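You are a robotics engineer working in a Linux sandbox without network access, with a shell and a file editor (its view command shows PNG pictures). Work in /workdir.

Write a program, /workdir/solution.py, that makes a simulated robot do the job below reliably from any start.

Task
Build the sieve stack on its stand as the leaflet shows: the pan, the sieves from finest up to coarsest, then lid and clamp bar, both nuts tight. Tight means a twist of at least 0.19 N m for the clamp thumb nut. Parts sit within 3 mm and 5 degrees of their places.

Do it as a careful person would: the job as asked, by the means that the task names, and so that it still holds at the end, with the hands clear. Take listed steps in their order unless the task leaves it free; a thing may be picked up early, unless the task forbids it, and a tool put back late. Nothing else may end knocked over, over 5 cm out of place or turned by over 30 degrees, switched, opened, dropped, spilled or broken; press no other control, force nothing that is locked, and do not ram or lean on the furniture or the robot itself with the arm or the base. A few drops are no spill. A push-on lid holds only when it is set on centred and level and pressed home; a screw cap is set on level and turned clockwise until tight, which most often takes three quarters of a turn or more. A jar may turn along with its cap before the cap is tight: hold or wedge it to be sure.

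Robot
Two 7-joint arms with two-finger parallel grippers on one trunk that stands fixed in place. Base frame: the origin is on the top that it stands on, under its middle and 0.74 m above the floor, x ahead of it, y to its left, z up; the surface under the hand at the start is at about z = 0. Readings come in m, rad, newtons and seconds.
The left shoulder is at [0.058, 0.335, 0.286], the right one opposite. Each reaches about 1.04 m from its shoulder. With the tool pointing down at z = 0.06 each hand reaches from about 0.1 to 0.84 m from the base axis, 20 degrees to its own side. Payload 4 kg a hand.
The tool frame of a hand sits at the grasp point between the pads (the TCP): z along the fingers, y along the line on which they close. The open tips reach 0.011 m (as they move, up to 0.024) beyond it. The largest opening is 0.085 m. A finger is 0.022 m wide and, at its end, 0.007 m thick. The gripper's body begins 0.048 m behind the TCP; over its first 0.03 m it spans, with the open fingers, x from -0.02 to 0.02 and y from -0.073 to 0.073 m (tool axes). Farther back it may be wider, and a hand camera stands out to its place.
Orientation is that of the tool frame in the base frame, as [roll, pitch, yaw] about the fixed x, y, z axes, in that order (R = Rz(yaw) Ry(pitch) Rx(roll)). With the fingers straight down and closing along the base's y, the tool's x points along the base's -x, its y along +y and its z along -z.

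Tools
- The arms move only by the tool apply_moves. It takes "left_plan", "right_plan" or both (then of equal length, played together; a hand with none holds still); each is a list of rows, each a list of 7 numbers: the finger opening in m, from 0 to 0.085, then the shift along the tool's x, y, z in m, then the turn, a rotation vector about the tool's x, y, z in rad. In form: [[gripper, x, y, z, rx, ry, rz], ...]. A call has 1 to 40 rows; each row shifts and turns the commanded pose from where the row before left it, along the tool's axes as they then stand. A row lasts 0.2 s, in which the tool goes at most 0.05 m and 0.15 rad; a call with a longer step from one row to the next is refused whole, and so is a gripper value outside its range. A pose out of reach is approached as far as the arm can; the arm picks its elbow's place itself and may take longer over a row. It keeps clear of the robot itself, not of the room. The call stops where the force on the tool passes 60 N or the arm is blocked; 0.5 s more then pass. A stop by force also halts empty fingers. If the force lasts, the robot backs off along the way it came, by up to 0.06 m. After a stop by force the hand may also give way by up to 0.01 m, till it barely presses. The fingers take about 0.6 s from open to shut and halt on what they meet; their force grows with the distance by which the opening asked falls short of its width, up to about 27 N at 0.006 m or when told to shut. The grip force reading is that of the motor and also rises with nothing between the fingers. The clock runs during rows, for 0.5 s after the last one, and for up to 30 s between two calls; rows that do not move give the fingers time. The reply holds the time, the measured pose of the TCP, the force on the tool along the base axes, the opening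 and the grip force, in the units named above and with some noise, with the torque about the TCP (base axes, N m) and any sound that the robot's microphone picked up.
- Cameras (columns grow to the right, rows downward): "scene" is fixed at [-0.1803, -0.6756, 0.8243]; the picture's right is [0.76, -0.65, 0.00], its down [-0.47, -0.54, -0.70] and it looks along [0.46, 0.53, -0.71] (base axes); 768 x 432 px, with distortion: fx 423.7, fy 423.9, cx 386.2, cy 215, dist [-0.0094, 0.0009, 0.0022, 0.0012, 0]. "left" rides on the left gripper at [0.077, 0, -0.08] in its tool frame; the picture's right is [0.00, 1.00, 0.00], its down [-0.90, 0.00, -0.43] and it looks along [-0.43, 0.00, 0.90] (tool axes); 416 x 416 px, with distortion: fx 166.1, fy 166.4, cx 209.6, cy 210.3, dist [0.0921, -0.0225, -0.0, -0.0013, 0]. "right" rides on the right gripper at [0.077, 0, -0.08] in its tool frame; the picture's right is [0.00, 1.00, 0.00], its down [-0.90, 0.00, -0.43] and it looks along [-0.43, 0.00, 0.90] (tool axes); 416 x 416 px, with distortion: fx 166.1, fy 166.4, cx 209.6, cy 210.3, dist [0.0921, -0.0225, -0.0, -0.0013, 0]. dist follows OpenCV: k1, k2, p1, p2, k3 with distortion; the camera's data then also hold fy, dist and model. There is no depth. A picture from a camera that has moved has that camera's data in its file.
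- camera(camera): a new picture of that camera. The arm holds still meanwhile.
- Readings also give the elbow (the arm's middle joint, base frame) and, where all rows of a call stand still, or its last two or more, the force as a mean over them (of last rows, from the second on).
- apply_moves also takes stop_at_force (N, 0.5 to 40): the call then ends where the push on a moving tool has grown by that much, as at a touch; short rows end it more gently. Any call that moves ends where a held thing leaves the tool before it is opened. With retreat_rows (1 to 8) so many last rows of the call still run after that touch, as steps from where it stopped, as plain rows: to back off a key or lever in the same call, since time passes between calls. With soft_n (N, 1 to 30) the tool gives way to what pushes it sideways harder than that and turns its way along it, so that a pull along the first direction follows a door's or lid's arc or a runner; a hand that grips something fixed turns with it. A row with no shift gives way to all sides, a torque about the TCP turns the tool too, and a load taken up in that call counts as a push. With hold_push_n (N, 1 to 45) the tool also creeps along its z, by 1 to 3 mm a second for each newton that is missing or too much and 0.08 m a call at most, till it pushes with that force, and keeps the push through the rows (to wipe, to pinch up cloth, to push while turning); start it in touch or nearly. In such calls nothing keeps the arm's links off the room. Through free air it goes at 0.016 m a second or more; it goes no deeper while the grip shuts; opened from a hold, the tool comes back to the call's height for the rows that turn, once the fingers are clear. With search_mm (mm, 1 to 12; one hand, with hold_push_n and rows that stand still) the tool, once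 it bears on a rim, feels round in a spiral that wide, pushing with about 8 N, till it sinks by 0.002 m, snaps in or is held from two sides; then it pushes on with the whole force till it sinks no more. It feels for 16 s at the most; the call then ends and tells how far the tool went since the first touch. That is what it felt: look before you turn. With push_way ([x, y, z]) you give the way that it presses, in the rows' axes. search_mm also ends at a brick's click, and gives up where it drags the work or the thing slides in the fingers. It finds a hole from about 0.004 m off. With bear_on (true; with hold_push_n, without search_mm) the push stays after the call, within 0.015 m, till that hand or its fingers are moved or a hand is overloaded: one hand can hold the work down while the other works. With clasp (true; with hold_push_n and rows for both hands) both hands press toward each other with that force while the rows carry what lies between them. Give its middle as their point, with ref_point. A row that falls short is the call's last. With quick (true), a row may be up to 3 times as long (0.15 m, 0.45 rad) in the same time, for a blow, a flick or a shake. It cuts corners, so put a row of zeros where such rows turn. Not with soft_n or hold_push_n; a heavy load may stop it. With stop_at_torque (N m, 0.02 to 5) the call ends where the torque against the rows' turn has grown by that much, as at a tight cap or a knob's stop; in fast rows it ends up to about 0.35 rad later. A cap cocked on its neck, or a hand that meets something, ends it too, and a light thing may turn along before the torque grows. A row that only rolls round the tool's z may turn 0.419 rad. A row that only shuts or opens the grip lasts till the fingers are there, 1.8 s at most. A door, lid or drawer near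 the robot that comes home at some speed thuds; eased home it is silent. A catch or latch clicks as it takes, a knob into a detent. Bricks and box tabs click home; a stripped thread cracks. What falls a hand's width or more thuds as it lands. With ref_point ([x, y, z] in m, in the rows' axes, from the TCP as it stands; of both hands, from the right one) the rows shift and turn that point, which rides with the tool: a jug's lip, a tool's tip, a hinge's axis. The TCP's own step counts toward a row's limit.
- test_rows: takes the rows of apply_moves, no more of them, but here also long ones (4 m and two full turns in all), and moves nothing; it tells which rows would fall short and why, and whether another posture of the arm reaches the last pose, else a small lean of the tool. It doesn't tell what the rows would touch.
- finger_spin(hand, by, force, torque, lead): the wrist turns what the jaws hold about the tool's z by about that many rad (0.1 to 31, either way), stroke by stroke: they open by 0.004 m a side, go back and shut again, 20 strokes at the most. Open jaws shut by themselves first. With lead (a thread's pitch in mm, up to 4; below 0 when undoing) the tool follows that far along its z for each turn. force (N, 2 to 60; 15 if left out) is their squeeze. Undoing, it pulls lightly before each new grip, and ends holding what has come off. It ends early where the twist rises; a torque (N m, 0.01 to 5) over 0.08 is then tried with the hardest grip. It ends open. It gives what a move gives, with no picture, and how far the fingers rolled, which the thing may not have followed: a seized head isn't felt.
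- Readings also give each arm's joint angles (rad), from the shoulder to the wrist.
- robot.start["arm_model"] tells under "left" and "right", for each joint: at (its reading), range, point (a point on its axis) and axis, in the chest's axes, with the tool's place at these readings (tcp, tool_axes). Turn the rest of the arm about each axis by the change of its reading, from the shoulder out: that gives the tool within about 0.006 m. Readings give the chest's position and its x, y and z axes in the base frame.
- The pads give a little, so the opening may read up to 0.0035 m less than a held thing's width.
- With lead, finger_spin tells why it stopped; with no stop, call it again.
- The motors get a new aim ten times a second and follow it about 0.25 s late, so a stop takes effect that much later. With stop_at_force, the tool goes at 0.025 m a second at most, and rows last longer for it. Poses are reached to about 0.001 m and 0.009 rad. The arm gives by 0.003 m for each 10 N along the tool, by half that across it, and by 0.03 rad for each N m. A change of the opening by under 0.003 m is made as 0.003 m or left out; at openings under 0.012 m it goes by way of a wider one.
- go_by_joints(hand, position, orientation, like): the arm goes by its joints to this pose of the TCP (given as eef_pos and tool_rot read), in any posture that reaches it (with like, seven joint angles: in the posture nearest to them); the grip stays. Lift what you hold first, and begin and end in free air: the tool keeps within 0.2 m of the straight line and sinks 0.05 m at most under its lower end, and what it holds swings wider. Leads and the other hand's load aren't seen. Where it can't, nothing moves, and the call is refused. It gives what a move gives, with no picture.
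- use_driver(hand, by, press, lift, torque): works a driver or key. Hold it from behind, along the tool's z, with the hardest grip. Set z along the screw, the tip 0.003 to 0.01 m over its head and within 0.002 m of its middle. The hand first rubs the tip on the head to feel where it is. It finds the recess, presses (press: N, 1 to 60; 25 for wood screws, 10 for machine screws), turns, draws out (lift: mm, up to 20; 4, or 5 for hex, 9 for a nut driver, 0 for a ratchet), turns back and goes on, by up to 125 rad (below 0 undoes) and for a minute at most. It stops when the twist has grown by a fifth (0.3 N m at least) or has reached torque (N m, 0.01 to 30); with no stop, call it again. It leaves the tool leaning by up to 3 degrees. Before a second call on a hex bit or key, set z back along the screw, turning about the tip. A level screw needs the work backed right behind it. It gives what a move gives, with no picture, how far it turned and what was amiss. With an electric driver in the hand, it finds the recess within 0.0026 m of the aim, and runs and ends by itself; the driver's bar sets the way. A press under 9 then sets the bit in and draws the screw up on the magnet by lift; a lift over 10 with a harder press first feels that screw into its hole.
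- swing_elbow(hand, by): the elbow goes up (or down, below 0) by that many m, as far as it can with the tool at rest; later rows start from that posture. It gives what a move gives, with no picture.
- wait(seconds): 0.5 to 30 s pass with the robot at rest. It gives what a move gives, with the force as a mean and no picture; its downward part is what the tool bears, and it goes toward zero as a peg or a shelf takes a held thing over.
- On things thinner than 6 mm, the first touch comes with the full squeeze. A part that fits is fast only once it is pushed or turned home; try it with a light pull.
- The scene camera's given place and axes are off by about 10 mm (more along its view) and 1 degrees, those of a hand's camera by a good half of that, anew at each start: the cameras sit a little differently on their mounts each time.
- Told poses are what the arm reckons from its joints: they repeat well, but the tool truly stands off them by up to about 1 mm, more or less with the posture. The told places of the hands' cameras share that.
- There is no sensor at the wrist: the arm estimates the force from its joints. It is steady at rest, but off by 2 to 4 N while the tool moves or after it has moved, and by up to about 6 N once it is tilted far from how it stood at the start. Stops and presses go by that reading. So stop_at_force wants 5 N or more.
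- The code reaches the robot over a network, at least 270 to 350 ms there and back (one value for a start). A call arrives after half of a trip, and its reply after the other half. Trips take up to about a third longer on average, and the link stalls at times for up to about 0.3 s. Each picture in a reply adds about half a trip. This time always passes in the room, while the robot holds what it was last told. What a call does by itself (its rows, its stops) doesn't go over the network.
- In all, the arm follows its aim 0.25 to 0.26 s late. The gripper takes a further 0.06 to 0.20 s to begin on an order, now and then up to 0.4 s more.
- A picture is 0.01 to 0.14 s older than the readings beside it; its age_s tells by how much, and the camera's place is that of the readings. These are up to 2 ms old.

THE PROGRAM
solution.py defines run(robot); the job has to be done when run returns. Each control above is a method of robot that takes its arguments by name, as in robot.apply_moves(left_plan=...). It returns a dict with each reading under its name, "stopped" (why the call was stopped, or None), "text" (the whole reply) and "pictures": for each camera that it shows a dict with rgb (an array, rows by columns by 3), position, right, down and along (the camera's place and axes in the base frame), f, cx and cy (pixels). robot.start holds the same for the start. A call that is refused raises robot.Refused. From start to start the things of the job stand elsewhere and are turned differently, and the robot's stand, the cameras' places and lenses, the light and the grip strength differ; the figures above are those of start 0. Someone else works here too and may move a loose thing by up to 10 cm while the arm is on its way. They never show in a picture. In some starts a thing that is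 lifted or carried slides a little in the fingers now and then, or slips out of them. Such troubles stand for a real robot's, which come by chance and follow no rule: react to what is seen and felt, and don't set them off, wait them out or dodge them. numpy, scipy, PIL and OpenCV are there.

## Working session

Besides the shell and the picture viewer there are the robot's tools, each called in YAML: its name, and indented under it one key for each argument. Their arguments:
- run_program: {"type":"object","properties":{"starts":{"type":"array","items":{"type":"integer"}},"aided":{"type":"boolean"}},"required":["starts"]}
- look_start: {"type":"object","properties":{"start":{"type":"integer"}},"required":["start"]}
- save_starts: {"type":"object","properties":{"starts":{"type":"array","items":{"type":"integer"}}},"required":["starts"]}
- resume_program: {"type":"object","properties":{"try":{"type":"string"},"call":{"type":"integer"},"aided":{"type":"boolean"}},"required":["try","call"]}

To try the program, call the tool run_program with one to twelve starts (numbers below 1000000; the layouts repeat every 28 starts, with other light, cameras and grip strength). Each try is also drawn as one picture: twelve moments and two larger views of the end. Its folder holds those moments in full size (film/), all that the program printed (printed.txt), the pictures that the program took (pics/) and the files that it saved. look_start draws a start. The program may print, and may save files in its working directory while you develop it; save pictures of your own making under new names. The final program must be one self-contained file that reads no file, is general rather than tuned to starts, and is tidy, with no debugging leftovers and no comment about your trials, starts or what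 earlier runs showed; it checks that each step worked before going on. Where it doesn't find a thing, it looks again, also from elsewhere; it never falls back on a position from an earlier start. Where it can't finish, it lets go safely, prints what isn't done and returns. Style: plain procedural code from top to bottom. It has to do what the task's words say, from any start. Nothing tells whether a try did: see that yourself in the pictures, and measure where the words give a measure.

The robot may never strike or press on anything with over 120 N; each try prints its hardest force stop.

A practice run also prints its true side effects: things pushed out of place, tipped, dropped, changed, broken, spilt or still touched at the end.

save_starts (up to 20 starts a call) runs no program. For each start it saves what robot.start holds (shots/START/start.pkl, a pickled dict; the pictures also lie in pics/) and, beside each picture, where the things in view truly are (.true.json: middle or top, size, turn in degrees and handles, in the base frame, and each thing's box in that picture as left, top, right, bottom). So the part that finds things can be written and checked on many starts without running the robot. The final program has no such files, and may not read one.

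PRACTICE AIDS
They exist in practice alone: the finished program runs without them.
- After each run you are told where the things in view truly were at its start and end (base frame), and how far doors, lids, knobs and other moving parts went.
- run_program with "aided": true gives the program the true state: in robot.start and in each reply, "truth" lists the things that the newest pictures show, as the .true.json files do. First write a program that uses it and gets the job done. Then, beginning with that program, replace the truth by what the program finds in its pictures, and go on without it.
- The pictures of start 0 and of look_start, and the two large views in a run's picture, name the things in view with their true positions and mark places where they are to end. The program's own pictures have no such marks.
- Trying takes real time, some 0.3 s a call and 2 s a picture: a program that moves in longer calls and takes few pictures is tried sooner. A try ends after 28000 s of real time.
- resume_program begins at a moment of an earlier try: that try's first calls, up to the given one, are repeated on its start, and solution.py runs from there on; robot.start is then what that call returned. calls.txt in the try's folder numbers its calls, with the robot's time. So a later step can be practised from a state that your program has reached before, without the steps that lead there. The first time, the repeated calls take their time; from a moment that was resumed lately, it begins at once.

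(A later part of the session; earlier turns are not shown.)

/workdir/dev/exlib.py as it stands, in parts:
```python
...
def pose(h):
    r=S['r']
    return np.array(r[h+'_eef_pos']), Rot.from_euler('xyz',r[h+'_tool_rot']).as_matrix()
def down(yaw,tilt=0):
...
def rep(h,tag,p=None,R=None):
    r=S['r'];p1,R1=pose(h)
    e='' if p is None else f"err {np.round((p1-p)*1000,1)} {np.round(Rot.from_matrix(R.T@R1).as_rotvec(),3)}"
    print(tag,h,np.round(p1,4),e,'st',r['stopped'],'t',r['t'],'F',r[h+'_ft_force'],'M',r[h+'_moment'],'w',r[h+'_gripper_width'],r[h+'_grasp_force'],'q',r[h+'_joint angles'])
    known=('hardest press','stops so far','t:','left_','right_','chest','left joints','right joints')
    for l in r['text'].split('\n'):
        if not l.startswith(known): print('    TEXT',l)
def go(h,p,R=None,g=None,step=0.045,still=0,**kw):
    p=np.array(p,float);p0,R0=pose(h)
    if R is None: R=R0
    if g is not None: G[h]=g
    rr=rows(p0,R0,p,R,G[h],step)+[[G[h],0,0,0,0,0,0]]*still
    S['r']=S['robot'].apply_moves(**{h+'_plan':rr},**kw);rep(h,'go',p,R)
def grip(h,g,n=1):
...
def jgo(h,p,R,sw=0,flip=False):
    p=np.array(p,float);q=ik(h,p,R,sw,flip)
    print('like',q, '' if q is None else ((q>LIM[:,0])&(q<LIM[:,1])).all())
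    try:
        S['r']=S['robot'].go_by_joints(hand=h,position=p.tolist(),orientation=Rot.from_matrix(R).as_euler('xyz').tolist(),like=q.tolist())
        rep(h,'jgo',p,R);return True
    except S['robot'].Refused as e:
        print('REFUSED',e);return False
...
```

```bash
cd /workdir; cat > dev/p1_model.py <<'E'
"""Builds the sieve stack on its stand: pan, sieves from fine to coarse, lid, clamp bar and both nuts."""
import cv2
import numpy as np
from scipy.ndimage import distance_transform_edt, gaussian_filter1d, map_coordinates
from scipy.optimize import least_squares, linear_sum_assignment
from scipy.sparse.csgraph import dijkstra
from scipy.spatial.transform import Rotation

# ------------------------------------------------------------------ the parts (m)

SIEVES = ["purple", "yellow", "blue", "orange", "black", "green", "white", "red"]  # leaflet: finest first
RINGS = ["pan"] + SIEVES
NUTS = ["first nut", "second nut"]
ORDER = RINGS + ["lid", "bar"] + NUTS

RING_OUT, RING_IN, RING_TOP, RING_STEP = 0.053, 0.050, 0.027, 0.020
PLATE_TOP, SEAT_TOP, SEAT_OUT, SEAT_IN = 0.014, 0.018, 0.058, 0.051
ROD_SPAN, ROD_TOP = 0.088, 0.234
LID_TOP, BAR_TOP, NUT_TOP, NUT_OUT = 0.010, 0.012, 0.016, 0.013
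TALL = 0.27  # height assumed for whatever else stands on the table

# Outline of each kind as a prism: half length, half width, corner radius, height.
OUTLINE = {"ring": (0, 0, RING_OUT, RING_TOP), "lid": (0, 0, RING_OUT, 0.032), "nut": (0, 0, NUT_OUT, NUT_TOP),
           "bar": (0.104, 0.018, 0, BAR_TOP), "stand": (0.105, 0.07, 0, SEAT_TOP)}

# ------------------------------------------------------------------ the robot (m, rad)

HANDS = ("left", "right")
SHOULDER = {"left": np.array([0.06, 0.33, 0.2858]), "right": np.array([0.06, -0.33, 0.2858])}
SIGNS = {"left": np.array([-1, 1, 1, 1, 1, 1, 1.0]), "right": np.array([1, 1, -1, 1, -1, 1, -1.0])}
UPPER_ARM, FOREARM, WRIST_TO_TCP = 0.4208, 0.3143, 0.3095
JOINT_LOW = np.array([-2.85, -2.05, -2.8, 0.3, -2.8, -1.95, -2.65])  # ranges, less a reserve
JOINT_HIGH = np.array([2.85, 2.05, 2.8, 2.47, 2.8, 1.97, 2.65])
JOINT_COST = np.array([1, 1, 0.6, 0.8, 0.5, 0.6, 0.25])
PARKED = np.array([0, -0.12, 0, 0.95, 0, 1.45, 0])
FINGER_TIP = 0.024
UP = np.array([0, 0, 1.0])

# Spheres (x, y, z, radius) that cover the hand in its tool frame, and the trunk in the base frame.
PALM = np.array([[0, 0, -0.075, 0.03], [0, 0, -0.105, 0.04], [0, 0, -0.14, 0.04], [0, 0, -0.175, 0.045],
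                 [0, 0, -0.215, 0.048], [0, 0, -0.26, 0.052], [-0.036, 0, -0.10, 0.025], [0.055, 0, -0.10, 0.02],
                 [0.082, 0, -0.097, 0.025], [0.052, 0.028, -0.152, 0.022], [0.052, -0.028, -0.152, 0.022]])
MAST = np.array([[-0.16 * t, 0, 0.1 + 0.62 * t, 0.028] for t in np.linspace(0, 1, 22)]
                + [[-0.16, 0, 0.77, 0.04], [-0.12, 0, 0.84, 0.09]])
# Prisms: x, y, yaw, half length, half width, corner radius, bottom, top.
TRUNK = [[-0.016, 0, 0, 0.096, 0.033, 0, 0.07, 0.112], [0, 0, 0, 0, 0, 0.046, 0, 0.08]]

# ------------------------------------------------------------------ the map of the table

CELL = 0.0025
GRID = np.stack(np.meshgrid(np.arange(-0.5, 1.3, CELL), np.arange(-1.0, 1.0, CELL)), -1).astype(np.float32)

state = {}   # the robot, its last readings, the camera corrections and the map
things = {}  # name -> kind, pos (middle of the underside), yaw
rng = np.random.default_rng(1)


# ------------------------------------------------------------------ kinematics

def turn(axis, angle):
    """Rotation matrices about one coordinate axis."""
    i, j = (axis + 1) % 3, (axis + 2) % 3
    rot = np.zeros(np.shape(angle) + (3, 3))
    rot[..., axis, axis] = 1
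    rot[..., i, i] = rot[..., j, j] = np.cos(angle)
    rot[..., j, i] = np.sin(angle)
    rot[..., i, j] = -np.sin(angle)
    return rot


def wrap(angle, period=2 * np.pi):
    return (angle + period / 2) % period - period / 2


def norm(vectors):
    return np.sqrt(np.einsum("...i,...i", vectors, vectors))


def pointing_down(yaw, lean=0.0):
    """Tool axes with the camera's side toward yaw, leaning about the closing line."""
    return turn(2, yaw) @ turn(0, np.pi) @ turn(1, lean)


def forward(hand, joints):
    """Elbow, wrist, TCP and tool axes for joint angles."""
    q = np.moveaxis(joints * SIGNS[hand], -1, 0)
    rot = turn(2, q[0]) @ turn(1, q[1])
    elbow = SHOULDER[hand] + UPPER_ARM * rot[..., 2]
    rot = rot @ turn(2, q[2]) @ turn(1, q[3])
    wrist = elbow + FOREARM * rot[..., 2]
    rot = rot @ turn(2, q[4]) @ turn(1, q[5]) @ turn(2, q[6] + np.pi)
    return elbow, wrist, wrist + WRIST_TO_TCP * rot[..., 2], rot


def inverse(hand, pos, rot, swivel):
    """Joint angles for tool poses, the elbow swung from upright by swivel; NaN where out of reach."""
    reach = pos - WRIST_TO_TCP * rot[..., 2] - SHOULDER[hand]
    length = norm(reach)[..., None]
    way = reach / length
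    above = UP - way[..., 2:] * way
    above /= norm(above)[..., None]
    along = np.minimum((length ** 2 + UPPER_ARM ** 2 - FOREARM ** 2) / (2 * length), UPPER_ARM)
    swivel = np.asarray(swivel)[..., None]
    elbow = along * way + np.sqrt(UPPER_ARM ** 2 - along ** 2) * (np.cos(swivel) * above
                                                                 + np.sin(swivel) * np.cross(above, way))
    ahead = np.where(np.einsum("...i,...i", elbow[..., :2], way[..., :2]) < 0, -1, 1)
    q1 = np.arctan2(ahead * elbow[..., 1], ahead * elbow[..., 0])
    q2 = ahead * np.arccos(elbow[..., 2] / UPPER_ARM)
    frame = turn(2, q1) @ turn(1, q2)
    fore = np.einsum("...ji,...j->...i", frame, reach - elbow)
    q3 = np.arctan2(fore[..., 1], fore[..., 0])
    q4 = np.arccos(np.clip((length[..., 0] ** 2 - UPPER_ARM ** 2 - FOREARM ** 2) / (2 * UPPER_ARM * FOREARM), -1, 1))
    rest = np.swapaxes(frame @ turn(2, q3) @ turn(1, q4), -1, -2) @ rot
    q5, q6 = np.arctan2(rest[..., 1, 2], rest[..., 0, 2]), np.arccos(np.clip(rest[..., 2, 2], -1, 1))
    joints = np.stack([q1, q2, q3, q4, q5, q6, np.arctan2(-rest[..., 2, 1], rest[..., 2, 0])], -1) * SIGNS[hand]
    joints[((joints < JOINT_LOW) | (joints > JOINT_HIGH)).any(-1)] = np.nan
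    return joints


def reading(hand, name):
    return np.array(state["reading"][f"{hand}_{name}"], float)


def tool_pose(hand):
    return reading(hand, "eef_pos"), Rotation.from_euler("xyz", reading(hand, "tool_rot")).as_matrix()


def posture(hand):
    """The arm's joint angles, trimmed so that the simple arm model gives the measured tool pose."""
    joints = reading(hand, "joint angles")
    pos, rot = tool_pose(hand)
    for _ in range(3):
        _, _, trial_pos, trial_rot = forward(hand, joints + np.vstack([np.zeros(7), 1e-4 * np.eye(7)]))
        miss = np.hstack([trial_pos - pos, 0.3 * Rotation.from_matrix(trial_rot @ rot.T).as_rotvec()])
        joints = joints - np.linalg.lstsq((miss[1:] - miss[0]).T / 1e-4, miss[0], rcond=0.02)[0]
    return joints


# ------------------------------------------------------------------ free space

def hand_spheres(opening):
    """Spheres over the hand in its tool frame, the two fingertips first."""
    half = opening / 2
    finger = np.array([[0, half + 0.004, FINGER_TIP - 0.011, 0.011], [0, half + 0.008, -0.008, 0.014],
                       [0, 0.7 * half + 0.022, -0.026, 0.018], [0, 0.25 * half + 0.044, -0.05, 0.021],
                       [0, 0.048, -0.076, 0.024]])
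    return np.vstack([np.stack([finger, finger * [1, -1, 1, 1]], 1).reshape(-1, 4), PALM])


def load_spheres(kind, offset, axes):
    """Spheres over a held part that lies at offset and axes in the tool frame."""
    if kind == "bar":
        local, radius = np.linspace([-0.09, 0, 0.006], [0.09, 0, 0.006], 9), 0.021
    elif kind == "nut":
        local, radius = np.array([[0, 0, 0.008]]), 0.014
    else:
        local, radius = turn(2, np.arange(12) * np.pi / 6) @ [0.04, 0, 0.0135], 0.017
    return np.c_[offset + local @ axes.T, np.full(len(local), radius)]


def arm_spheres(hand, joints, in_tool):
    """Centres and radii of spheres over the arm, followed by those given in the tool frame."""
    elbow, wrist, pos, rot = (part[..., None, :] for part in forward(hand, joints))
    links = [SHOULDER[hand] + (elbow - SHOULDER[hand]) * np.linspace(0.25, 1, 7)[:, None],
             elbow + (wrist - elbow) * np.linspace(1 / 6, 1, 6)[:, None],
             pos + np.swapaxes(rot[..., 0, :] @ in_tool[:, :3].T, -1, -2)]
    return np.concatenate(links, -2), np.r_[np.full(13, 0.058), in_tool[:, 3]]


def rod_places():
    stand = things["stand"]
    return [stand["pos"] + turn(2, stand["yaw"]) @ [side * ROD_SPAN, 0, 0] for side in (1, -1)]


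def prisms(leave_out=()):
    rows = [[*thing["pos"][:2], thing["yaw"], *OUTLINE[thing["kind"]][:3], 0,
             thing["pos"][2] + OUTLINE[thing["kind"]][3]] for name, thing in things.items() if name not in leave_out]
    if "stand" in things and "rods" not in leave_out:
        rows += [[*rod[:2], 0, 0, 0, 0.005, 0, ROD_TOP] for rod in rod_places()]
    return np.array(rows + TRUNK + [[*SHOULDER[hand][:2], 0, 0, 0, 0.062, 0, 0.35] for hand in HANDS])


def prism_distance(points, rows):
    """Distance from each point to each prism."""
    x, y, yaw, half_x, half_y, radius, bottom, top = rows.T
    dx, dy, z = points[..., :1] - x, points[..., 1:2] - y, points[..., 2:]
    level = np.hypot(np.maximum(abs(dx * np.cos(yaw) + dy * np.sin(yaw)) - half_x, 0),
                     np.maximum(abs(dy * np.cos(yaw) - dx * np.sin(yaw)) - half_y, 0)) - radius
    height = np.maximum(z - top, bottom - z)
    return np.hypot(np.maximum(level, 0), np.maximum(height, 0)) + np.minimum(np.maximum(level, height), 0)


def map_value(layer, points):
    cells = np.clip(np.rint((points[..., :2] - GRID[0, 0]) / CELL).astype(int), 0, np.array(GRID.shape[1::-1]) - 1)
    return layer[cells[..., 1], cells[..., 0]]


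def clearance(hand, joints, in_tool, leave_out=(), low=False):
    """Least gap between the arm and anything else, per posture. With low, the fingertips may be at the table."""
    gaps = np.full(len(joints), -1.0)
    valid = ~np.isnan(joints).any(1)
    centres, radii = arm_spheres(hand, joints[valid], in_tool)
    other = HANDS[hand == "left"]
    others, other_radii = arm_spheres(other, reading(other, "joint angles"), hand_spheres(0.085))
    solid = prism_distance(centres, prisms(leave_out))
    solid[:, :4, -2:] = 1
    gap = solid.min(-1)
    balls = np.vstack([MAST, np.c_[others, other_radii + 0.03]])
    squared = norm(centres)[..., None] ** 2 - 2 * centres @ balls[:, :3].T + norm(balls[:, :3]) ** 2
    gap = np.minimum(gap, (np.sqrt(abs(squared)) - balls[:, 3]).min(-1))
    gap[:, 13:] = np.minimum(gap[:, 13:], (norm(centres[:, 13:, None] - centres[:, None, :5]) - 0.058).min(-1))
    above = centres[..., 2] - TALL
    beside = map_value(state["to_tall"], centres)
    gap = np.minimum(gap, np.hypot(np.maximum(beside, 0), np.maximum(above, 0)) + np.minimum(np.maximum(beside, above), 0))
    gap[:, 4:] = np.minimum(gap, map_value(state["to_bounds"], centres))[:, 4:]
    gap = np.minimum(gap, centres[..., 2] + (0.03 if low else 0))
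    gaps[valid] = (gap - radii).min(-1)
    return gaps


# ------------------------------------------------------------------ moving

def tool_shape(hand):
    spheres = hand_spheres(max(state["opening"][hand], float(reading(hand, "gripper_width"))))
    held = state["held"]
    if held and held["hand"] == hand:
        spheres = np.vstack([spheres, load_spheres(held["kind"], held["offset"], held["axes"])])
    return spheres


def random_postures(hand, count, heights, lean):
    bearing, radius = rng.uniform(-2.7, 2.7, count), rng.uniform(0.15, 0.75, count)
    pos = np.c_[SHOULDER[hand][:2] + radius[:, None] * np.c_[np.cos(bearing), np.sin(bearing)],
                rng.uniform(*heights, count)]
    rot = pointing_down(rng.uniform(-np.pi, np.pi, count), rng.uniform(*lean, count))
    joints = inverse(hand, pos, rot, rng.normal(0, 0.15, count))
    return joints[~np.isnan(joints).any(1)]


def find_route(hand, goal, margin=0.015):
    """Postures from the present one to goal, with free straight joint moves between them; None if there are none."""
    shape = tool_shape(hand)
    ends = np.array([posture(hand), goal])
    _, _, pos, rot = forward(hand, ends)
    raised = [inverse(hand, pos + rise * UP, rot, 0.0) for rise in (0.04, 0.08, 0.14, 0.2, 0.26)]
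    drawn_in = [ends + share * (np.array([0, -0.15, 0, 1.6, 0, 1.7, 0]) - ends) * [0, 1, 0, 1, 0, 1, 0]
                for share in (0.3, 0.6, 1)]
    for count in (150, 1200):
        extra = random_postures(hand, count, (0.09, 0.55), (0, 0))
        extra[:, 6] = rng.uniform(ends[:, 6].min() - 0.6, ends[:, 6].max() + 0.6, len(extra)).clip(-2.6, 2.6)
        nodes = np.vstack([ends, *raised, *drawn_in, extra])
        room = clearance(hand, nodes, shape)
        keep = (room > margin) | (np.arange(len(nodes)) < 2)
        nodes, room = nodes[keep][:260], np.minimum(room[keep][:260], margin) - 0.002
        cost = norm((nodes[:, None] - nodes) * JOINT_COST) + 0.1
        if state["held"]:
            height = forward(hand, nodes)[2][:, 2]
            cost *= 1 + 3 * (height[:, None] + height)
        free = set()
        for _ in range(500):
            total, before = dijkstra(cost, indices=0, return_predecessors=True)
            if np.isinf(total[1]):
                break
            route = [1]
            while route[0]:
                route.insert(0, before[route[0]])
            for a, b in zip(route, route[1:]):
                if (a, b) not in free:
                    line = np.linspace(nodes[a], nodes[b], int(norm((nodes[a] - nodes[b]) * JOINT_COST) / 0.03) + 3)
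                    if any(clearance(hand, part, shape).min() < min(room[a], room[b]) for part in (line[1::5], line)):
                        cost[a, b] = cost[b, a] = 0
                        break
                    free.add((a, b))
            else:
                return nodes[route]
    return None


def command(control, **arguments):
    """Calls one of the robot's controls and keeps its readings. Returns why it stopped early, if it did."""
    try:
        state["reading"] = getattr(state["robot"], control)(**arguments)
    except state["robot"].Refused as refusal:
        raise RuntimeError(f"{control} was refused: {refusal}")
    return state["reading"]["stopped"]


def check_hold(hand):
    held = state["held"]
    if held and held["hand"] == hand and reading(hand, "gripper_width") < 0.4 * held["width"]:
        raise RuntimeError(f"the {held['name']} slipped out of the fingers")


def travel(hand, goal):
    """Brings the arm to the goal posture, around everything that is known."""
    route = find_route(hand, goal)
    if route is None:
        raise RuntimeError(f"no free way for the {hand} arm")
    for start, end in zip(route, route[1:]):
        steps = int(np.ceil(abs((end - start) * [1, 1, 1, 1, 1, 1, 0.4]).max() / 0.6))
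        for joints in np.linspace(start, end, steps + 1)[1:]:
            _, _, pos, rot = forward(hand, joints)
            stop = command("go_by_joints", hand=hand, position=pos.tolist(), like=joints.tolist(),
                           orientation=Rotation.from_matrix(rot).as_euler("xyz").tolist())
            check_hold(hand)
            if stop:
                raise RuntimeError(f"the {hand} arm was stopped: {stop}")


def move(hand, pos, rot=None, step=0.03, **options):
    """Moves the tool on a straight line. Returns why it stopped early, if it did."""
    start_pos, axes = tool_pose(hand)
    spin = np.zeros(3) if rot is None else Rotation.from_matrix(axes.T @ rot).as_rotvec()
    count = min(38, int(max(norm(pos - start_pos) / step, norm(spin) / 0.1)) + 1)
    rows = []
    for _ in range(count):
        rows.append([state["opening"][hand], *((pos - start_pos) @ axes / count).tolist(), *(spin / count).tolist()])
        axes = axes @ Rotation.from_rotvec(spin / count).as_matrix()
    stop = command("apply_moves", **{f"{hand}_plan": rows}, **options)
    check_hold(hand)
    return stop


def rise(hand, height):
    move(hand, tool_pose(hand)[0] + height * UP)


def set_fingers(hand, opening):
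    state["opening"][hand] = opening
    command("apply_moves", **{f"{hand}_plan": [[opening, 0, 0, 0, 0, 0, 0]]})
    return float(reading(hand, "gripper_width"))


def park(hand):
    if abs(reading(hand, "joint angles") - PARKED).max() > 0.15:
        travel(hand, PARKED)
E
cat > tmp/t1.py <<'E'
exec(open('dev/p1_model.py').read())
import pickle
np.set_printoptions(precision=4,suppress=True,linewidth=160)
for s in (0,14,17):
    state['reading']=pickle.load(open(f'shots/{s}/start.pkl','rb'))
    for h in HANDS:
        q=posture(h);e,w,p,R=forward(h,q);P,RR=tool_pose(h)
        print(q-reading(h,'joint angles'),p-P,abs(R-RR).max().round(4),e-reading(h,'elbow'))
        q2=inverse(h,p,R,0.2);print('  ',q,q2,forward(h,q2)[2]-p,abs(forward(h,q2)[3]-R).max())
print(forward('left',PARKED))
E
python tmp/t1.py
```

```text
[-0.0198 -0.0256 -0.0123  0.0228 -0.0166  0.0005  0.001 ] [ 0.  0. -0.] 0.0 [-0.0025 -0.0056  0.0027]
   [-0.4058  0.5974 -1.0143  1.4088  0.5054  1.4105  2.533 ] [nan nan nan nan nan nan nan] [nan nan nan] nan
[-0.011  -0.0236 -0.0055  0.0202 -0.0159 -0.0012  0.0052] [ 0. -0.  0.] 0.0 [-0.0041  0.0063  0.002 ]
   [-0.151   0.2994 -0.7715  1.5612  0.2111  1.3668  2.5012] [nan nan nan nan nan nan nan] [nan nan nan] nan
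[ 0.034   0.0164  0.0063 -0.0279 -0.0132  0.0124 -0.0127] [-0.  0.  0.] 0.0 [-0.0006 -0.0006  0.0003]
   [ 2.064  -0.7756  1.3623  1.5761  0.7648  1.7104  2.4933] [nan nan nan nan nan nan nan] [nan nan nan] nan
[ 0.0022  0.0001 -0.0002  0.0002  0.0011  0.0002 -0.0025] [ 0.  0. -0.] 0.0 [-0.0043  0.0046 -0.0006]
   [ 0.7932  0.3671 -0.0142  1.4502  0.0041  1.3232  2.3325] [ 1.0999  0.3919  0.4416  1.4502 -0.1699  1.3361  2.4918] [ 0. -0.  0.] 4.2262200683484963e-16
[-0.0046 -0.0165 -0.003   0.0141 -0.008  -0.0011  0.001 ] [0. 0. 0.] 0.0 [-0.0041 -0.0055  0.001 ]
   [ 0.0794  0.3505 -0.565   1.5521  0.191   1.2939  2.471 ] [ 0.1223  0.3419 -0.5016  1.5521  0.1672  1.2899  2.4942] [-0.  0. -0.] 3.7795287732844685e-16
[ 0.0459  0.0179  0.0211 -0.0279 -0.0134  0.0066 -0.015 ] [-0. -0.  0.] 0.0 [-0.0016  0.0014  0.0004]
   [ 2.1819 -0.5181  1.3371  1.7071  0.5046  1.5656  2.261 ] [nan nan nan nan nan nan nan] [nan nan nan] nan
(array([0.0096, 0.33  , 0.7036]), array([0.2416, 0.33  , 0.9157]), array([0.4764, 0.33  , 0.7141]), array([[ 0.6512,  0.    ,  0.7589],
       [ 0.    , -1.    ,  0.    ],
       [ 0.7589,  0.    , -0.6512]]))
```

View /workdir/tmp/a.png

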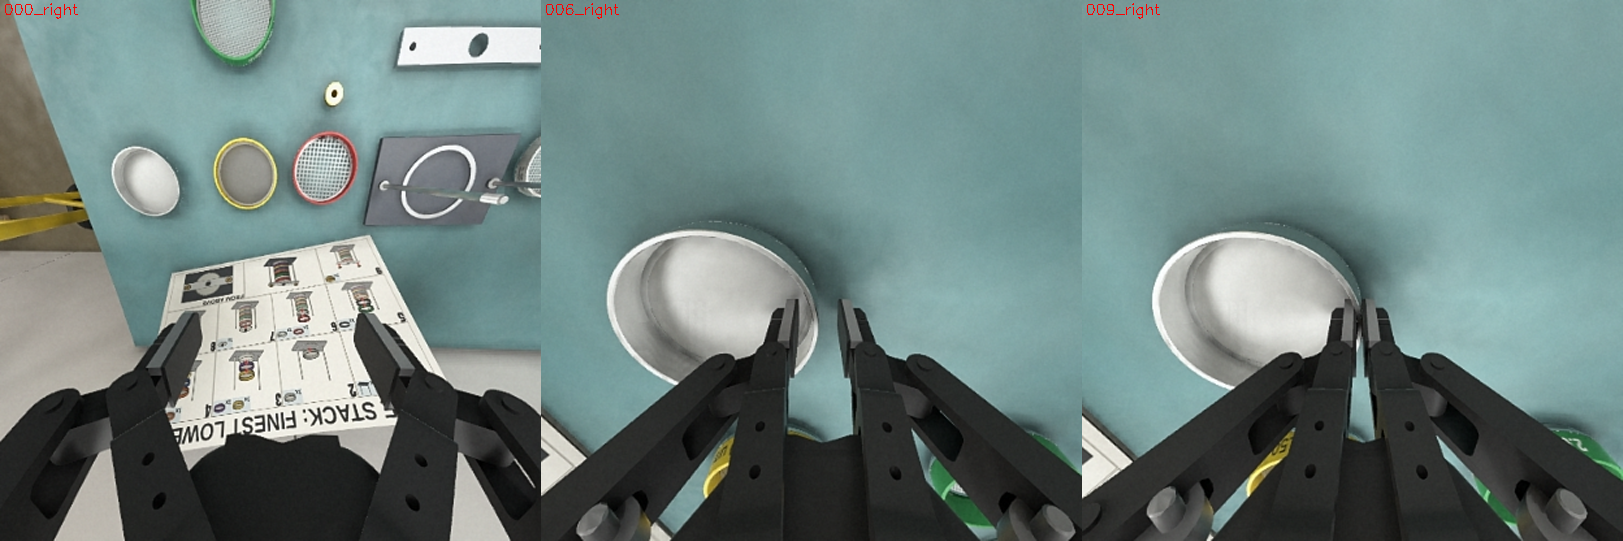

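```bash
cd /workdir; cat > dev/p4_grasp.py <<'E'


# ------------------------------------------------------------------ choosing a grasp

# Per kind: TCP height over the underside, its distance from the middle, opening to come in with, width when held.
GRIP = {"ring": (0.036, 0.0515, 0.024, 0.005), "lid": (0.0365, 0, 0.042, 0.018),
        "bar": (0.025, 0, 0.058, 0.035), "nut": (0.0275, 0, 0.046, 0.025)}
HOVER = 0.07
LEANS = np.array([0, 0.2, -0.2, 0.4, -0.4, 0.6, -0.6, 0.8, -0.8])
ALL_ROUND = np.arange(24) * np.pi / 12


def grip_pose(kind, pos, yaw, side, lean):
    """Tool pose that holds a part at pos. A ring is pinched by its wall and lies to one side of the fingers."""
    height, offset = GRIP[kind][:2]
    rot = pointing_down(yaw, lean)
    height = height + FINGER_TIP * (np.cos(lean) - 1) + 0.011 * abs(np.sin(lean))
    shift = np.multiply.outer(height, UP) - (side * offset * rot[..., 1].T).T - 0.017 * rot[..., 2] * [1, 1, 0]
    return pos + shift, rot


def approaches(hand, name, pos, yaws, top, leave_out):
    """Ways for one hand to come straight down from a height to the part at pos, the best first."""
    kind = things[name]["kind"]
    choices = np.meshgrid(yaws, [1, -1] if kind == "ring" else [1], LEANS, [0, 0.3, -0.3, 0.6, -0.6])
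    yaw, side, lean, swivel = (choice.ravel() for choice in choices)
    tcp, rot = grip_pose(kind, pos, yaw, side, lean)
    shape = hand_spheres(GRIP[kind][2])
    room = np.full(len(yaw), 0.03)
    for height in np.linspace(0, top, int(top / 0.035) + 1):
        joints = inverse(hand, tcp + height * UP, rot, swivel)
        joints[room < 0.003] = np.nan
        room = np.minimum(room, clearance(hand, joints, shape, leave_out, low=True))
    room[clearance(hand, joints, shape) < 0.017] = -1
    reserve = np.minimum(joints - JOINT_LOW, JOINT_HIGH - joints).min(1).clip(0, 0.35)
    cost = 4 * abs(lean) + 1.5 * abs(swivel) - 60 * room - 3 * reserve + 0.1 * abs(joints[:, 6]) + 0.3 * abs(joints[:, 0])
    return [dict(hand=hand, yaw=yaw[i], side=side[i], lean=lean[i], joints=joints[i], cost=cost[i], top=top)
            for i in np.argsort(cost) if room[i] > 0.003]


def seat_of(name):
    """Where the middle of a part's underside belongs."""
    lid_top = PLATE_TOP + len(RINGS) * RING_STEP + LID_TOP
    if name in NUTS:
        return rod_places()[NUTS.index(name)] + (lid_top + BAR_TOP) * UP
    return things["stand"]["pos"] + (lid_top if name == "bar" else PLATE_TOP + ORDER.index(name) * RING_STEP) * UP


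def placings(hand, name):
    """Ways to bring a part down to its seat."""
    kind, seat = things[name]["kind"], seat_of(name)
    yaws = things["stand"]["yaw"] + {"ring": np.add.outer([0, np.pi], [0, 0.2, -0.2, 0.4, -0.4]).ravel(),
                                     "bar": np.array([0, np.pi])}.get(kind, ALL_ROUND)
    if kind == "nut":
        seat = seat + (ROD_TOP - seat[2]) * UP
    ways = approaches(hand, name, seat, yaws, ROD_TOP + 0.035 - seat[2], ORDER + ["rods"] * (kind == "nut"))
    return [way for way in ways if way["lean"] == 0 and abs(way["joints"][6]) < 0.5 or kind != "nut"]


def pickings(hand, name):
    thing = things[name]
    yaws = thing["yaw"] + np.array([0, np.pi]) if thing["kind"] == "bar" else ALL_ROUND
    return approaches(hand, name, thing["pos"], yaws, HOVER, [name])


def pair_up(picks, puts):
    """Picks and puts that go with the same hold, the best first."""
    best = {}
    for put in reversed(puts):
        best[put["hand"], put["side"], put["lean"]] = put
    pairs = [(pick, best[hold]) for pick in picks if (hold := (pick["hand"], pick["side"], pick["lean"])) in best]
    return sorted(pairs, key=lambda pair: pair[0]["cost"] + pair[1]["cost"]
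                  + 0.5 * norm((pair[0]["joints"] - pair[1]["joints"]) * JOINT_COST))
E
cat > dev/aid0.py <<'E'

import pickle
np.set_printoptions(precision=4,suppress=True,linewidth=170)
KNOWN=('hardest press','stops so far','t:','left_','right_','chest','left joints','right joints')
_command=command
def command(control,**a):
    s=_command(control,**a);r=state['reading']
    tx=[l for l in r['text'].split('\n') if not l.startswith(KNOWN)]
    if s or tx: print('   ',control,'STOP',s,tx,'t',r['t'])
    return s
def rep(h,tag):
    r=state['reading'];print(tag,h,tool_pose(h)[0],'F',r[h+'_ft_force'],'M',r[h+'_moment'],'w',r[h+'_gripper_width'],'t',r['t'])
def truth(cam='scene'):
    return state['robot'].camera(camera=cam)['truth']
def near(T,p,d=.05): return [(t['name'],t['centre'],t['foot_top_z'],t['tilt'],t['yaw']) for t in T if np.hypot(*(np.array(t['centre'][:2])-p[:2]))<d]
def setup(robot):
    state.update(robot=robot,reading=robot.start,opening={h:.085 for h in HANDS},held=None)
    T=robot.start['truth'];sv=[t for t in T if 'test sieve' in t['name']];assert len(sv)==8
    def add(n,k,t): things[n]=dict(kind=k,pos=np.array([*t['centre'][:2],0.]),yaw=np.radians(t['yaw']))
    for n,t in zip(SIEVES,sv): add(n,'ring',t)
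    for n,t in zip(NUTS,[t for t in T if 'nut' in t['name']]): add(n,'nut',t)
    for n,k,w in (('pan','ring','pan'),('lid','lid','lid'),('bar','bar','bar'),('stand','stand','stand')): add(n,k,[t for t in T if w in t['name']][0])
    L=[t for t in T if 'leaf' in t['name']][0];a=np.radians(L['yaw'])
    P=np.concatenate([GRID,0*GRID[...,:1]],-1)
    state['to_tall']=prism_distance(P,np.array([[*L['centre'][:2],a,.21,.1,0,-1,1]]))[...,0]
    state['to_bounds']=(L['centre'][1]+.15-GRID[...,1]) if abs(L['yaw'])<30 else (L['centre'][0]+.12-GRID[...,0])
def take(name):
    pairs=pair_up(sum((pickings(h,name) for h in HANDS),[]),sum((placings(h,name) for h in HANDS),[]))
    pick,put=pairs[0];h=pick['hand'];th=things[name];k=th['kind']
    park(HANDS[h=='left'])
    set_fingers(h,GRIP[k][2]);travel(h,pick['joints'])
    T=near(truth(h),th['pos'],.11);T.sort(key=lambda t:np.hypot(*(np.array(t[1][:2])-th['pos'][:2])))
    if np.hypot(*(np.array(T[0][1][:2])-th['pos'][:2]))>.003: print('MOVED',name,th['pos'],T)
    p,R=grip_pose(k,th['pos'],pick['yaw'],pick['side'],pick['lean'])
    move(h,p+.02*UP,R);move(h,p,R,step=.005,stop_at_force=8);w=set_fingers(h,0.)
    p,R=tool_pose(h)
    state['held']=dict(hand=h,name=name,kind=k,width=w,offset=(th['pos']-p)@R,axes=R.T@turn(2,th['yaw']))
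    print(name,h,'lean',pick['lean'],'w',w,'off',state['held']['offset'],'t',state['reading']['t'])
    if k!='ring': truth(h)
    del things[name];rise(h,HOVER);travel(h,put['joints']);th['pos']=seat_of(name)
    return h,put,th
def release(h,name,th,top):
    k=th['kind'];state['held']=None;set_fingers(h,GRIP[k][2]);things[name]=th;rise(h,top)
    print('  TRUE',near(truth(h),th['pos'],.02)[-1:])
def stack(name):
    h,put,th=take(name);k=th['kind']
    p,R=grip_pose(k,th['pos'],put['yaw'],put['side'],put['lean'])
    move(h,p+.02*UP,R);move(h,p+.01*UP,R)
    move(h,p-.012*UP,R,step=.002,stop_at_force=6);print('  dz',tool_pose(h)[0]-p)
    release(h,name,th,put['top'])
def run(robot):
    setup(robot)
    for h in HANDS: park(h)
    for n in RINGS+['lid']: stack(n)
    print(('.'*100+'\n')*3)
E
cat dev/p1_model.py dev/p4_grasp.py dev/aid0.py > solution.py
```

```text
(no output)
```

run_program:
  starts: [19]
  aided: true

```text
start 19: the program ran to its end; ended at 333 s after 181 calls; force stops 0; side effects: none; picture: runs/010_start19/film.png
truly, at the start (base frame, m): sieve stand middle [0.418, 0.001, 0.117], turned -90.0 degrees; receiver pan middle [0.414, -0.494, 0.014], turned -142.0 degrees; small test sieve middle [0.258, 0.18, 0.014], turned -92.0 degrees; small test sieve middle [0.4, -0.326, 0.014], turned -85.0 degrees; small test sieve middle [0.292, 0.315, 0.014], turned -101.0 degrees; small test sieve middle [0.12, -0.13, 0.014], turned 21.0 degrees; small test sieve middle [0.469, 0.331, 0.014], turned -173.0 degrees; small test sieve middle [0.207, -0.33, 0.014], turned 12.0 degrees; small test sieve middle [0.39, 0.178, 0.014], turned -90.0 degrees; small test sieve middle [0.392, -0.193, 0.014], turned -94.0 degrees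; sieve lid middle [0.295, 0.46, 0.016], turned 2.0 degrees; clamp bar middle [0.246, 0.001, 0.006], turned -91.0 degrees; clamp thumb nut middle [0.293, -0.188, 0.008], turned -96.0 degrees; clamp thumb nut middle [0.119, 0.021, 0.008], turned -172.0 degrees; leaflet middle [0.644, -0.274, 0.133], turned -78.0 degrees
truly, at the end (base frame, m): sieve stand middle [0.418, 0.001, 0.117], turned -90.0 degrees; receiver pan middle [0.418, 0.001, 0.028], turned -39.0 degrees; small test sieve middle [0.418, 0.001, 0.048], turned -57.0 degrees; small test sieve middle [0.418, 0.0, 0.068], turned -66.0 degrees; small test sieve middle [0.417, 0.001, 0.087], turned -82.0 degrees; small test sieve middle [0.417, 0.0, 0.107], turned 153.0 degrees; small test sieve middle [0.417, 0.0, 0.127], turned -174.0 degrees; small test sieve middle [0.252, -0.266, 0.014], turned 13.0 degrees; small test sieve middle [0.417, 0.0, 0.147], turned -114.0 degrees; small test sieve middle [0.417, 0.0, 0.167], turned -15.0 degrees; sieve lid middle [0.416, 0.0, 0.19], turned -28.0 degrees; clamp bar middle [0.246, 0.001, 0.006], turned -91.0 degrees; clamp thumb nut middle [0.293, -0.188, 0.008], turned -96.0 degrees; clamp thumb nut middle [0.119, 0.021, 0.008], turned -172.0 degrees; leaflet middle [0.644, -0.274, 0.133], turned -78.0 degrees
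hand): the force on the tool changed by as much as was asked; the commanded pose now lies on the row's line, as far along as the tool got"] t 176.4
  dz [-0.0005 -0.0003  0.0013]
  TRUE [('small test sieve', [0.417, 0.0, 0.108], [0.094, 0.121], 0, 153.0)]
black right lean 0.2 w 0.0048 off [-0.004   0.0524  0.0365] t 191.5
    apply_moves STOP stopped in row 9 (right hand): the force on the tool changed by as much as was asked; the commanded pose now lies on the row's line, as far along as the tool got ["stopped in row 9 (right hand): the force on the tool changed by as much as was asked; the commanded pose now lies on the row's line, as far along as the tool got"] t 204.5
  dz [ 0.      0.0006 -0.0012]
  TRUE [('small test sieve', [0.417, 0.001, 0.128], [0.114, 0.141], 0, -174.0)]
    apply_moves STOP stopped in row 3 (right hand): the force on the tool changed by as much as was asked; the commanded pose now lies on the row's line, as far along as the tool got ["stopped in row 3 (right hand): the force on the tool changed by as much as was asked; the commanded pose now lies on the row's line, as far along as the tool got"] t 220.2
green right lean -0.4 w 0.0 off [0.0143 0.0512 0.0507] t 221.7
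    apply_moves STOP stopped in row 11 (right hand): the force on the tool changed by as much as was asked; the commanded pose now lies on the row's line, as far along as the tool got ["stopped in row 11 (right hand): the force on the tool changed by as much as was asked; the commanded pose now lies on the row's line, as far along as the tool got"] t 237.5
  dz [ 0.0001  0.0006 -0.0048]
  TRUE [('small test sieve', [0.417, 0.0, 0.128], [0.114, 0.141], 0, -174.0)]
white right lean 0.0 w 0.004 off [ 0.0003 -0.051   0.0357] t 252.3
  dz [ 0.0001  0.0001 -0.0112]
  TRUE [('small test sieve', [0.416, 0.0, 0.148], [0.134, 0.161], 0, -114.0)]
red right lean 0.0 w 0.0053 off [-0.0002 -0.0513  0.0359] t 285.2
  dz [ 0.0002 -0.0006 -0.0128]
  TRUE [('small test sieve', [0.417, 0.0, 0.167], [0.154, 0.181], 0, -15.0)]
lid right lean 0.4 w 0.0221 off [-0.0094  0.0004  0.0378] t 316.4
  dz [-0.      0.0003 -0.0116]
  TRUE [('sieve lid', [0.416, 0.0, 0.19], [0.174, 0.206], 0, -28.0)]
....................................................................................................
....................................................................................................
....................................................................................................
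```

```bash
cd /workdir; sed -e 's/: the force on the tool.*\] t/ t/' runs/010_start19/printed.txt | cut -c1-220; head -c 1500 runs/010_start19/calls.txt
```

```text
pan right lean 0.0 w 0.0048 off [0.0006 0.0512 0.0359] t 32.8
    apply_moves STOP stopped in row 8 (right hand) t 48.9
  dz [0.0004 0.0005 0.0004]
  TRUE [('receiver pan', [0.418, 0.001, 0.028], [0.014, 0.041], 0, -39.0)]
purple right lean 0.0 w 0.0053 off [ 0.0008 -0.0519  0.0365] t 64.2
    apply_moves STOP stopped in row 8 (right hand) t 77.4
  dz [0.0008 0.0003 0.    ]
  TRUE [('small test sieve', [0.418, 0.0, 0.048], [0.034, 0.061], 0, -57.0)]
yellow right lean 0.0 w 0.004 off [ 0.0003 -0.0513  0.0358] t 96.1
    apply_moves STOP stopped in row 8 (right hand) t 110.8
  dz [ 0.0006  0.0006 -0.0001]
  TRUE [('small test sieve', [0.418, 0.0, 0.068], [0.054, 0.081], 0, -66.0)]
blue right lean 0.0 w 0.0053 off [-0.0005 -0.0509  0.0365] t 126.5
    apply_moves STOP stopped in row 8 (right hand) t 138.8
  dz [-0.0003  0.0002  0.0003]
  TRUE [('small test sieve', [0.417, 0.001, 0.088], [0.074, 0.101], 0, -82.0)]
orange right lean 0.0 w 0.0044 off [0.     0.0518 0.0369] t 159.4
    apply_moves STOP stopped in row 8 (right hand) t 176.4
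  dz [-0.0005 -0.0003  0.0013]
  TRUE [('small test sieve', [0.417, 0.0, 0.108], [0.094, 0.121], 0, 153.0)]
black right lean 0.2 w 0.0048 off [-0.004   0.0524  0.0365] t 191.5
    apply_moves STOP stopped in row 9 (right hand) t 204.5
  dz [ 0.      0.0006 -0.0012]
  TRUE [('small test sieve', [0.417, 0.001, 0.128], [0.114, 0.141], 0, -174.0)]
    apply_moves STOP stopped in row 3 (right hand) t 220.2
green right lean -0.4 w 0.0 off [0.0143 0.0512 0.0507] t 221.7
    apply_moves STOP stopped in row 11 (right hand) t 237.5
  dz [ 0.0001  0.0006 -0.0048]
  TRUE [('small test sieve', [0.417, 0.0, 0.128], [0.114, 0.141], 0, -174.0)]
white right lean 0.0 w 0.004 off [ 0.0003 -0.051   0.0357] t 252.3
  dz [ 0.0001  0.0001 -0.0112]
  TRUE [('small test sieve', [0.416, 0.0, 0.148], [0.134, 0.161], 0, -114.0)]
red right lean 0.0 w 0.0053 off [-0.0002 -0.0513  0.0359] t 285.2
  dz [ 0.0002 -0.0006 -0.0128]
  TRUE [('small test sieve', [0.417, 0.0, 0.167], [0.154, 0.181], 0, -15.0)]
lid right lean 0.4 w 0.0221 off [-0.0094  0.0004  0.0378] t 316.4
  dz [-0.      0.0003 -0.0116]
  TRUE [('sieve lid', [0.416, 0.0, 0.19], [0.174, 0.206], 0, -28.0)]
....................................................................................................
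....................................................................................................
....................................................................................................

1 4.6 s go_by_joints
2 9.2 s go_by_joints
3 12.7 s go_by_joints
4 16.2 s go_by_joints
5 19.6 s go_by_joints
6 21.8 s apply_moves
7 24.1 s go_by_joints
8 26.4 s go_by_joints
9 27.8 s go_by_joints
10 28.1 s camera
11 29.6 s apply_moves
12 31.4 s apply_moves
13 32.8 s apply_moves
14 34.3 s apply_moves
15 36.4 s go_by_joints
16 38.4 s go_by_joints
17 40.7 s go_by_joints
18 42.9 s go_by_joints
19 45.4 s apply_moves
20 46.5 s apply_moves
21 48.9 s apply_moves
22 50.2 s apply_moves
23 53.0 s apply_moves
24 53.4 s camera
25 55.1 s apply_moves
26 59.2 s go_by_joints
27 59.5 s camera
28 61.0 s apply_moves
29 62.8 s apply_moves
30 64.2 s apply_moves
31 65.7 s apply_moves
32 67.4 s go_by_joints
33 71.4 s go_by_joints
34 73.9 s apply_moves
35 74.9 s apply_moves
36 77.4 s apply_moves
37 78.7 s apply_moves
38 81.3 s apply_moves
39 81.6 s camera
40 83.2 s apply_moves
41 85.0 s go_by_joints
42 86.8 s go_by_joints
43 89.6 s go_by_joints
44 91.0 s go_by_joints
45 91.3 s camera
46 92.8 s apply_moves
47 94.6 s apply_moves
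48 96.1 s apply_moves
49 97.5 s apply_moves
50 99.4 s go_by_joints
51 101.5 s go_by_joints
52 103.5 s go_by_joints
53 105.0 s go_by_joints
54 107.3 s apply_moves
55 108.3 s apply_moves
56 110.8 s apply_moves
57 112.2 s apply_moves
58 114.7 s apply_moves
59 115.0 s camera
60 116.6 s apply_moves
61 118.0 s go_by_joints
62 121.4 s go_by_joints
63 121.7 s camera
64 123.1 s apply_moves
65 124.8 s apply_moves
66 126.5 s apply_moves
67 127.9 s apply_moves
68 129.9 s go_by_joints
69 133
```

View /workdir/runs/010_start19/film.png

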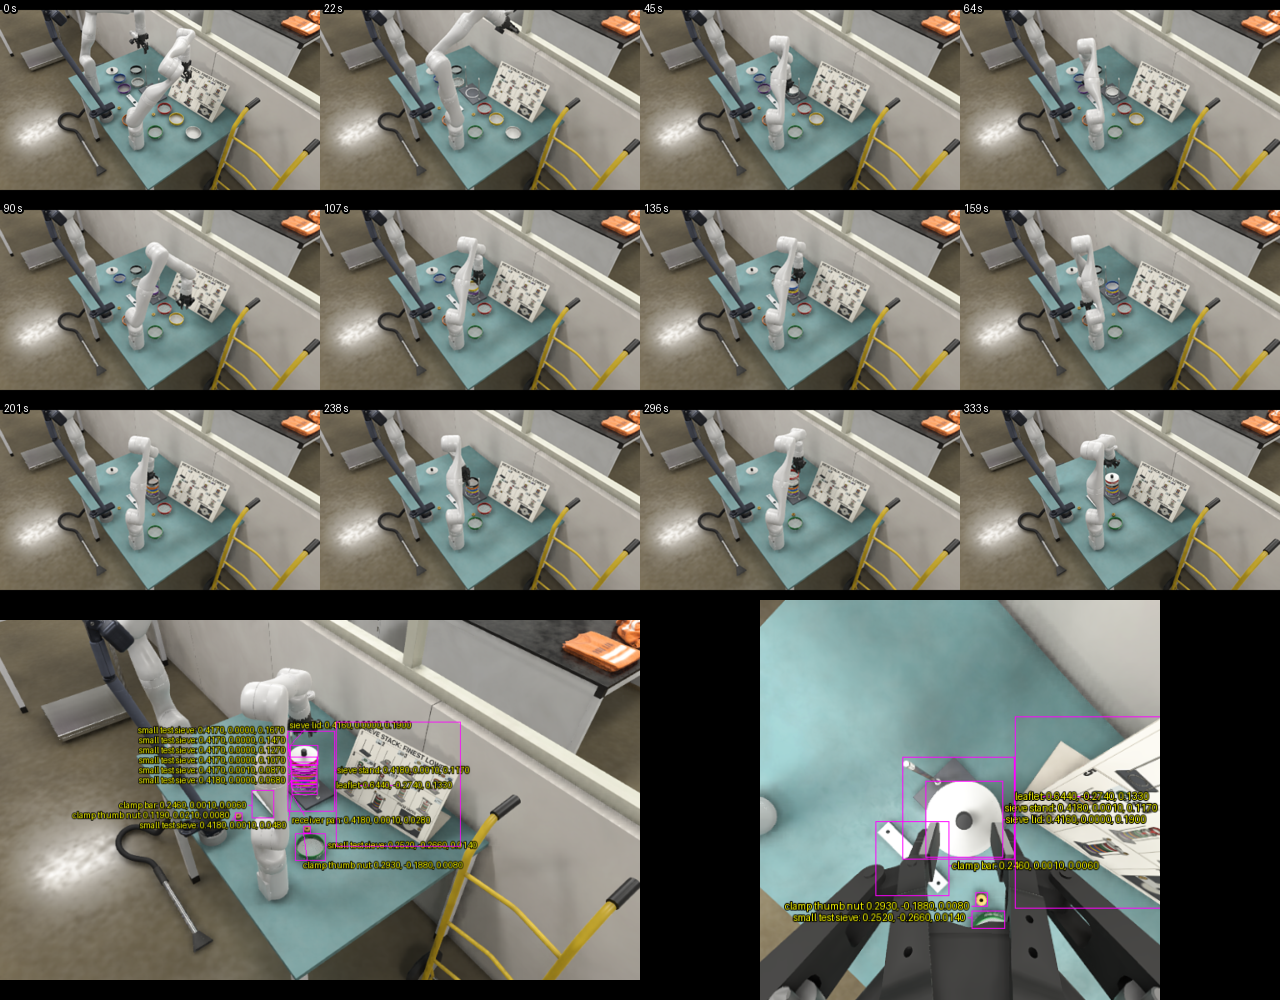

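```bash
cd /workdir; python - <<'E'
s=open('dev/aid0.py').read()
a=s.index('def take(name):');b=s.index('def release')
s=s[:a]+'''def moved(h,name,tag):
    th=things[name];T=near(truth(h),th['pos'],.105);T.sort(key=lambda t:np.hypot(*(np.array(t[1][:2])-th['pos'][:2])))
    T=[t for t in T if {'ring':'sieve pan','lid':'lid','nut':'nut','bar':'bar'}[th['kind']].find(t[0].split()[-1])>=0]
    if np.hypot(*(np.array(T[0][1][:2])-th['pos'][:2]))>.003:
        print('MOVED',tag,name,th['pos'],T);th['pos'][:2]=T[0][1][:2];th['yaw']=np.radians(T[0][4]);return True
def take(name):
  for _ in range(3):
    pairs=pair_up(sum((pickings(h,name) for h in HANDS),[]),sum((placings(h,name) for h in HANDS),[]))
    pick,put=pairs[0];h=pick['hand'];th=things[name];k=th['kind']
    park(HANDS[h=='left'])
    set_fingers(h,GRIP[k][2]);travel(h,pick['joints'])
    if moved(h,name,'hover'): continue
    p,R=grip_pose(k,th['pos'],pick['yaw'],pick['side'],pick['lean'])
    move(h,p+.025*UP,R)
    if moved(h,name,'low'): rise(h,.05);continue
    move(h,p,R,step=.005,stop_at_force=8)
    if moved(h,name,'bottom'): rise(h,.07);continue
    w=set_fingers(h,0.)
    p,R=tool_pose(h)
    state['held']=dict(hand=h,name=name,kind=k,width=w,offset=(th['pos']-p)@R,axes=R.T@turn(2,th['yaw']))
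    print(name,h,'lean',pick['lean'],'w',w,'off',state['held']['offset'],'t',state['reading']['t'])
    if k!='ring': truth(h)
    del things[name];rise(h,HOVER);travel(h,put['joints']);th['pos']=seat_of(name)
    return h,put,th
'''+s[b:]
s=s.replace("if s or tx: print('   ',control,'STOP',s,tx,'t',r['t'])","if (s or tx) and 'as much as was asked' not in str(s): print('   ',control,'STOP',s,[l for l in tx if l!=s],'t',r['t'])")
a=s.index('def run(robot)')
s=s[:a]+'''def bar():
    h,put,th=take('bar');truth(h)
    p,R=grip_pose('bar',th['pos'],put['yaw'],put['side'],put['lean'])
    top=(ROD_TOP-th['pos'][2])*UP
    move(h,p+top+.012*UP,R);truth(h);move(h,p+top+.004*UP,R);print('  TRUE',near(truth(h),th['pos'],.02)[-1:]);rep(h,'over')
    move(h,p-.012*UP,R,step=.002,stop_at_force=6);print('  dz',tool_pose(h)[0]-p);rep(h,'bar');print('  TRUE',near(truth(h),th['pos'],.02)[-1:])
    th['yaw']=put['yaw'];release(h,'bar',th,.06)
def nut(name):
    h,put,th=take(name);truth(h)
    p,R=grip_pose('nut',th['pos'],put['yaw'],put['side'],put['lean'])
    top=(ROD_TOP-th['pos'][2])*UP
    move(h,p+top+.012*UP,R);truth(h);move(h,p+top+.004*UP,R);print('  TRUE',near(truth(h),th['pos'],.02)[-1:]);rep(h,'over')
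    move(h,p,R,step=.002,stop_at_force=6);print('  dz',tool_pose(h)[0]-p);rep(h,'nut');print('  TRUE',near(truth(h),th['pos'],.02)[-1:])
    for i in range(5):
        s=command('finger_spin',hand=h,by=20,torque=.3,lead=1.25);rep(h,'spin');print('  TRUE',near(truth(h),th['pos'],.02)[-1:])
        if s: break
    release(h,name,th,.06)
def run(robot):
    setup(robot)
    for h in HANDS: park(h)
    for n in RINGS+['lid']: stack(n)
    bar()
    for n in NUTS: nut(n)
'''
open('dev/aid0.py','w').write(s)
E
cat dev/p1_model.py dev/p4_grasp.py dev/aid0.py > solution.py
```

```text
(no output)
```

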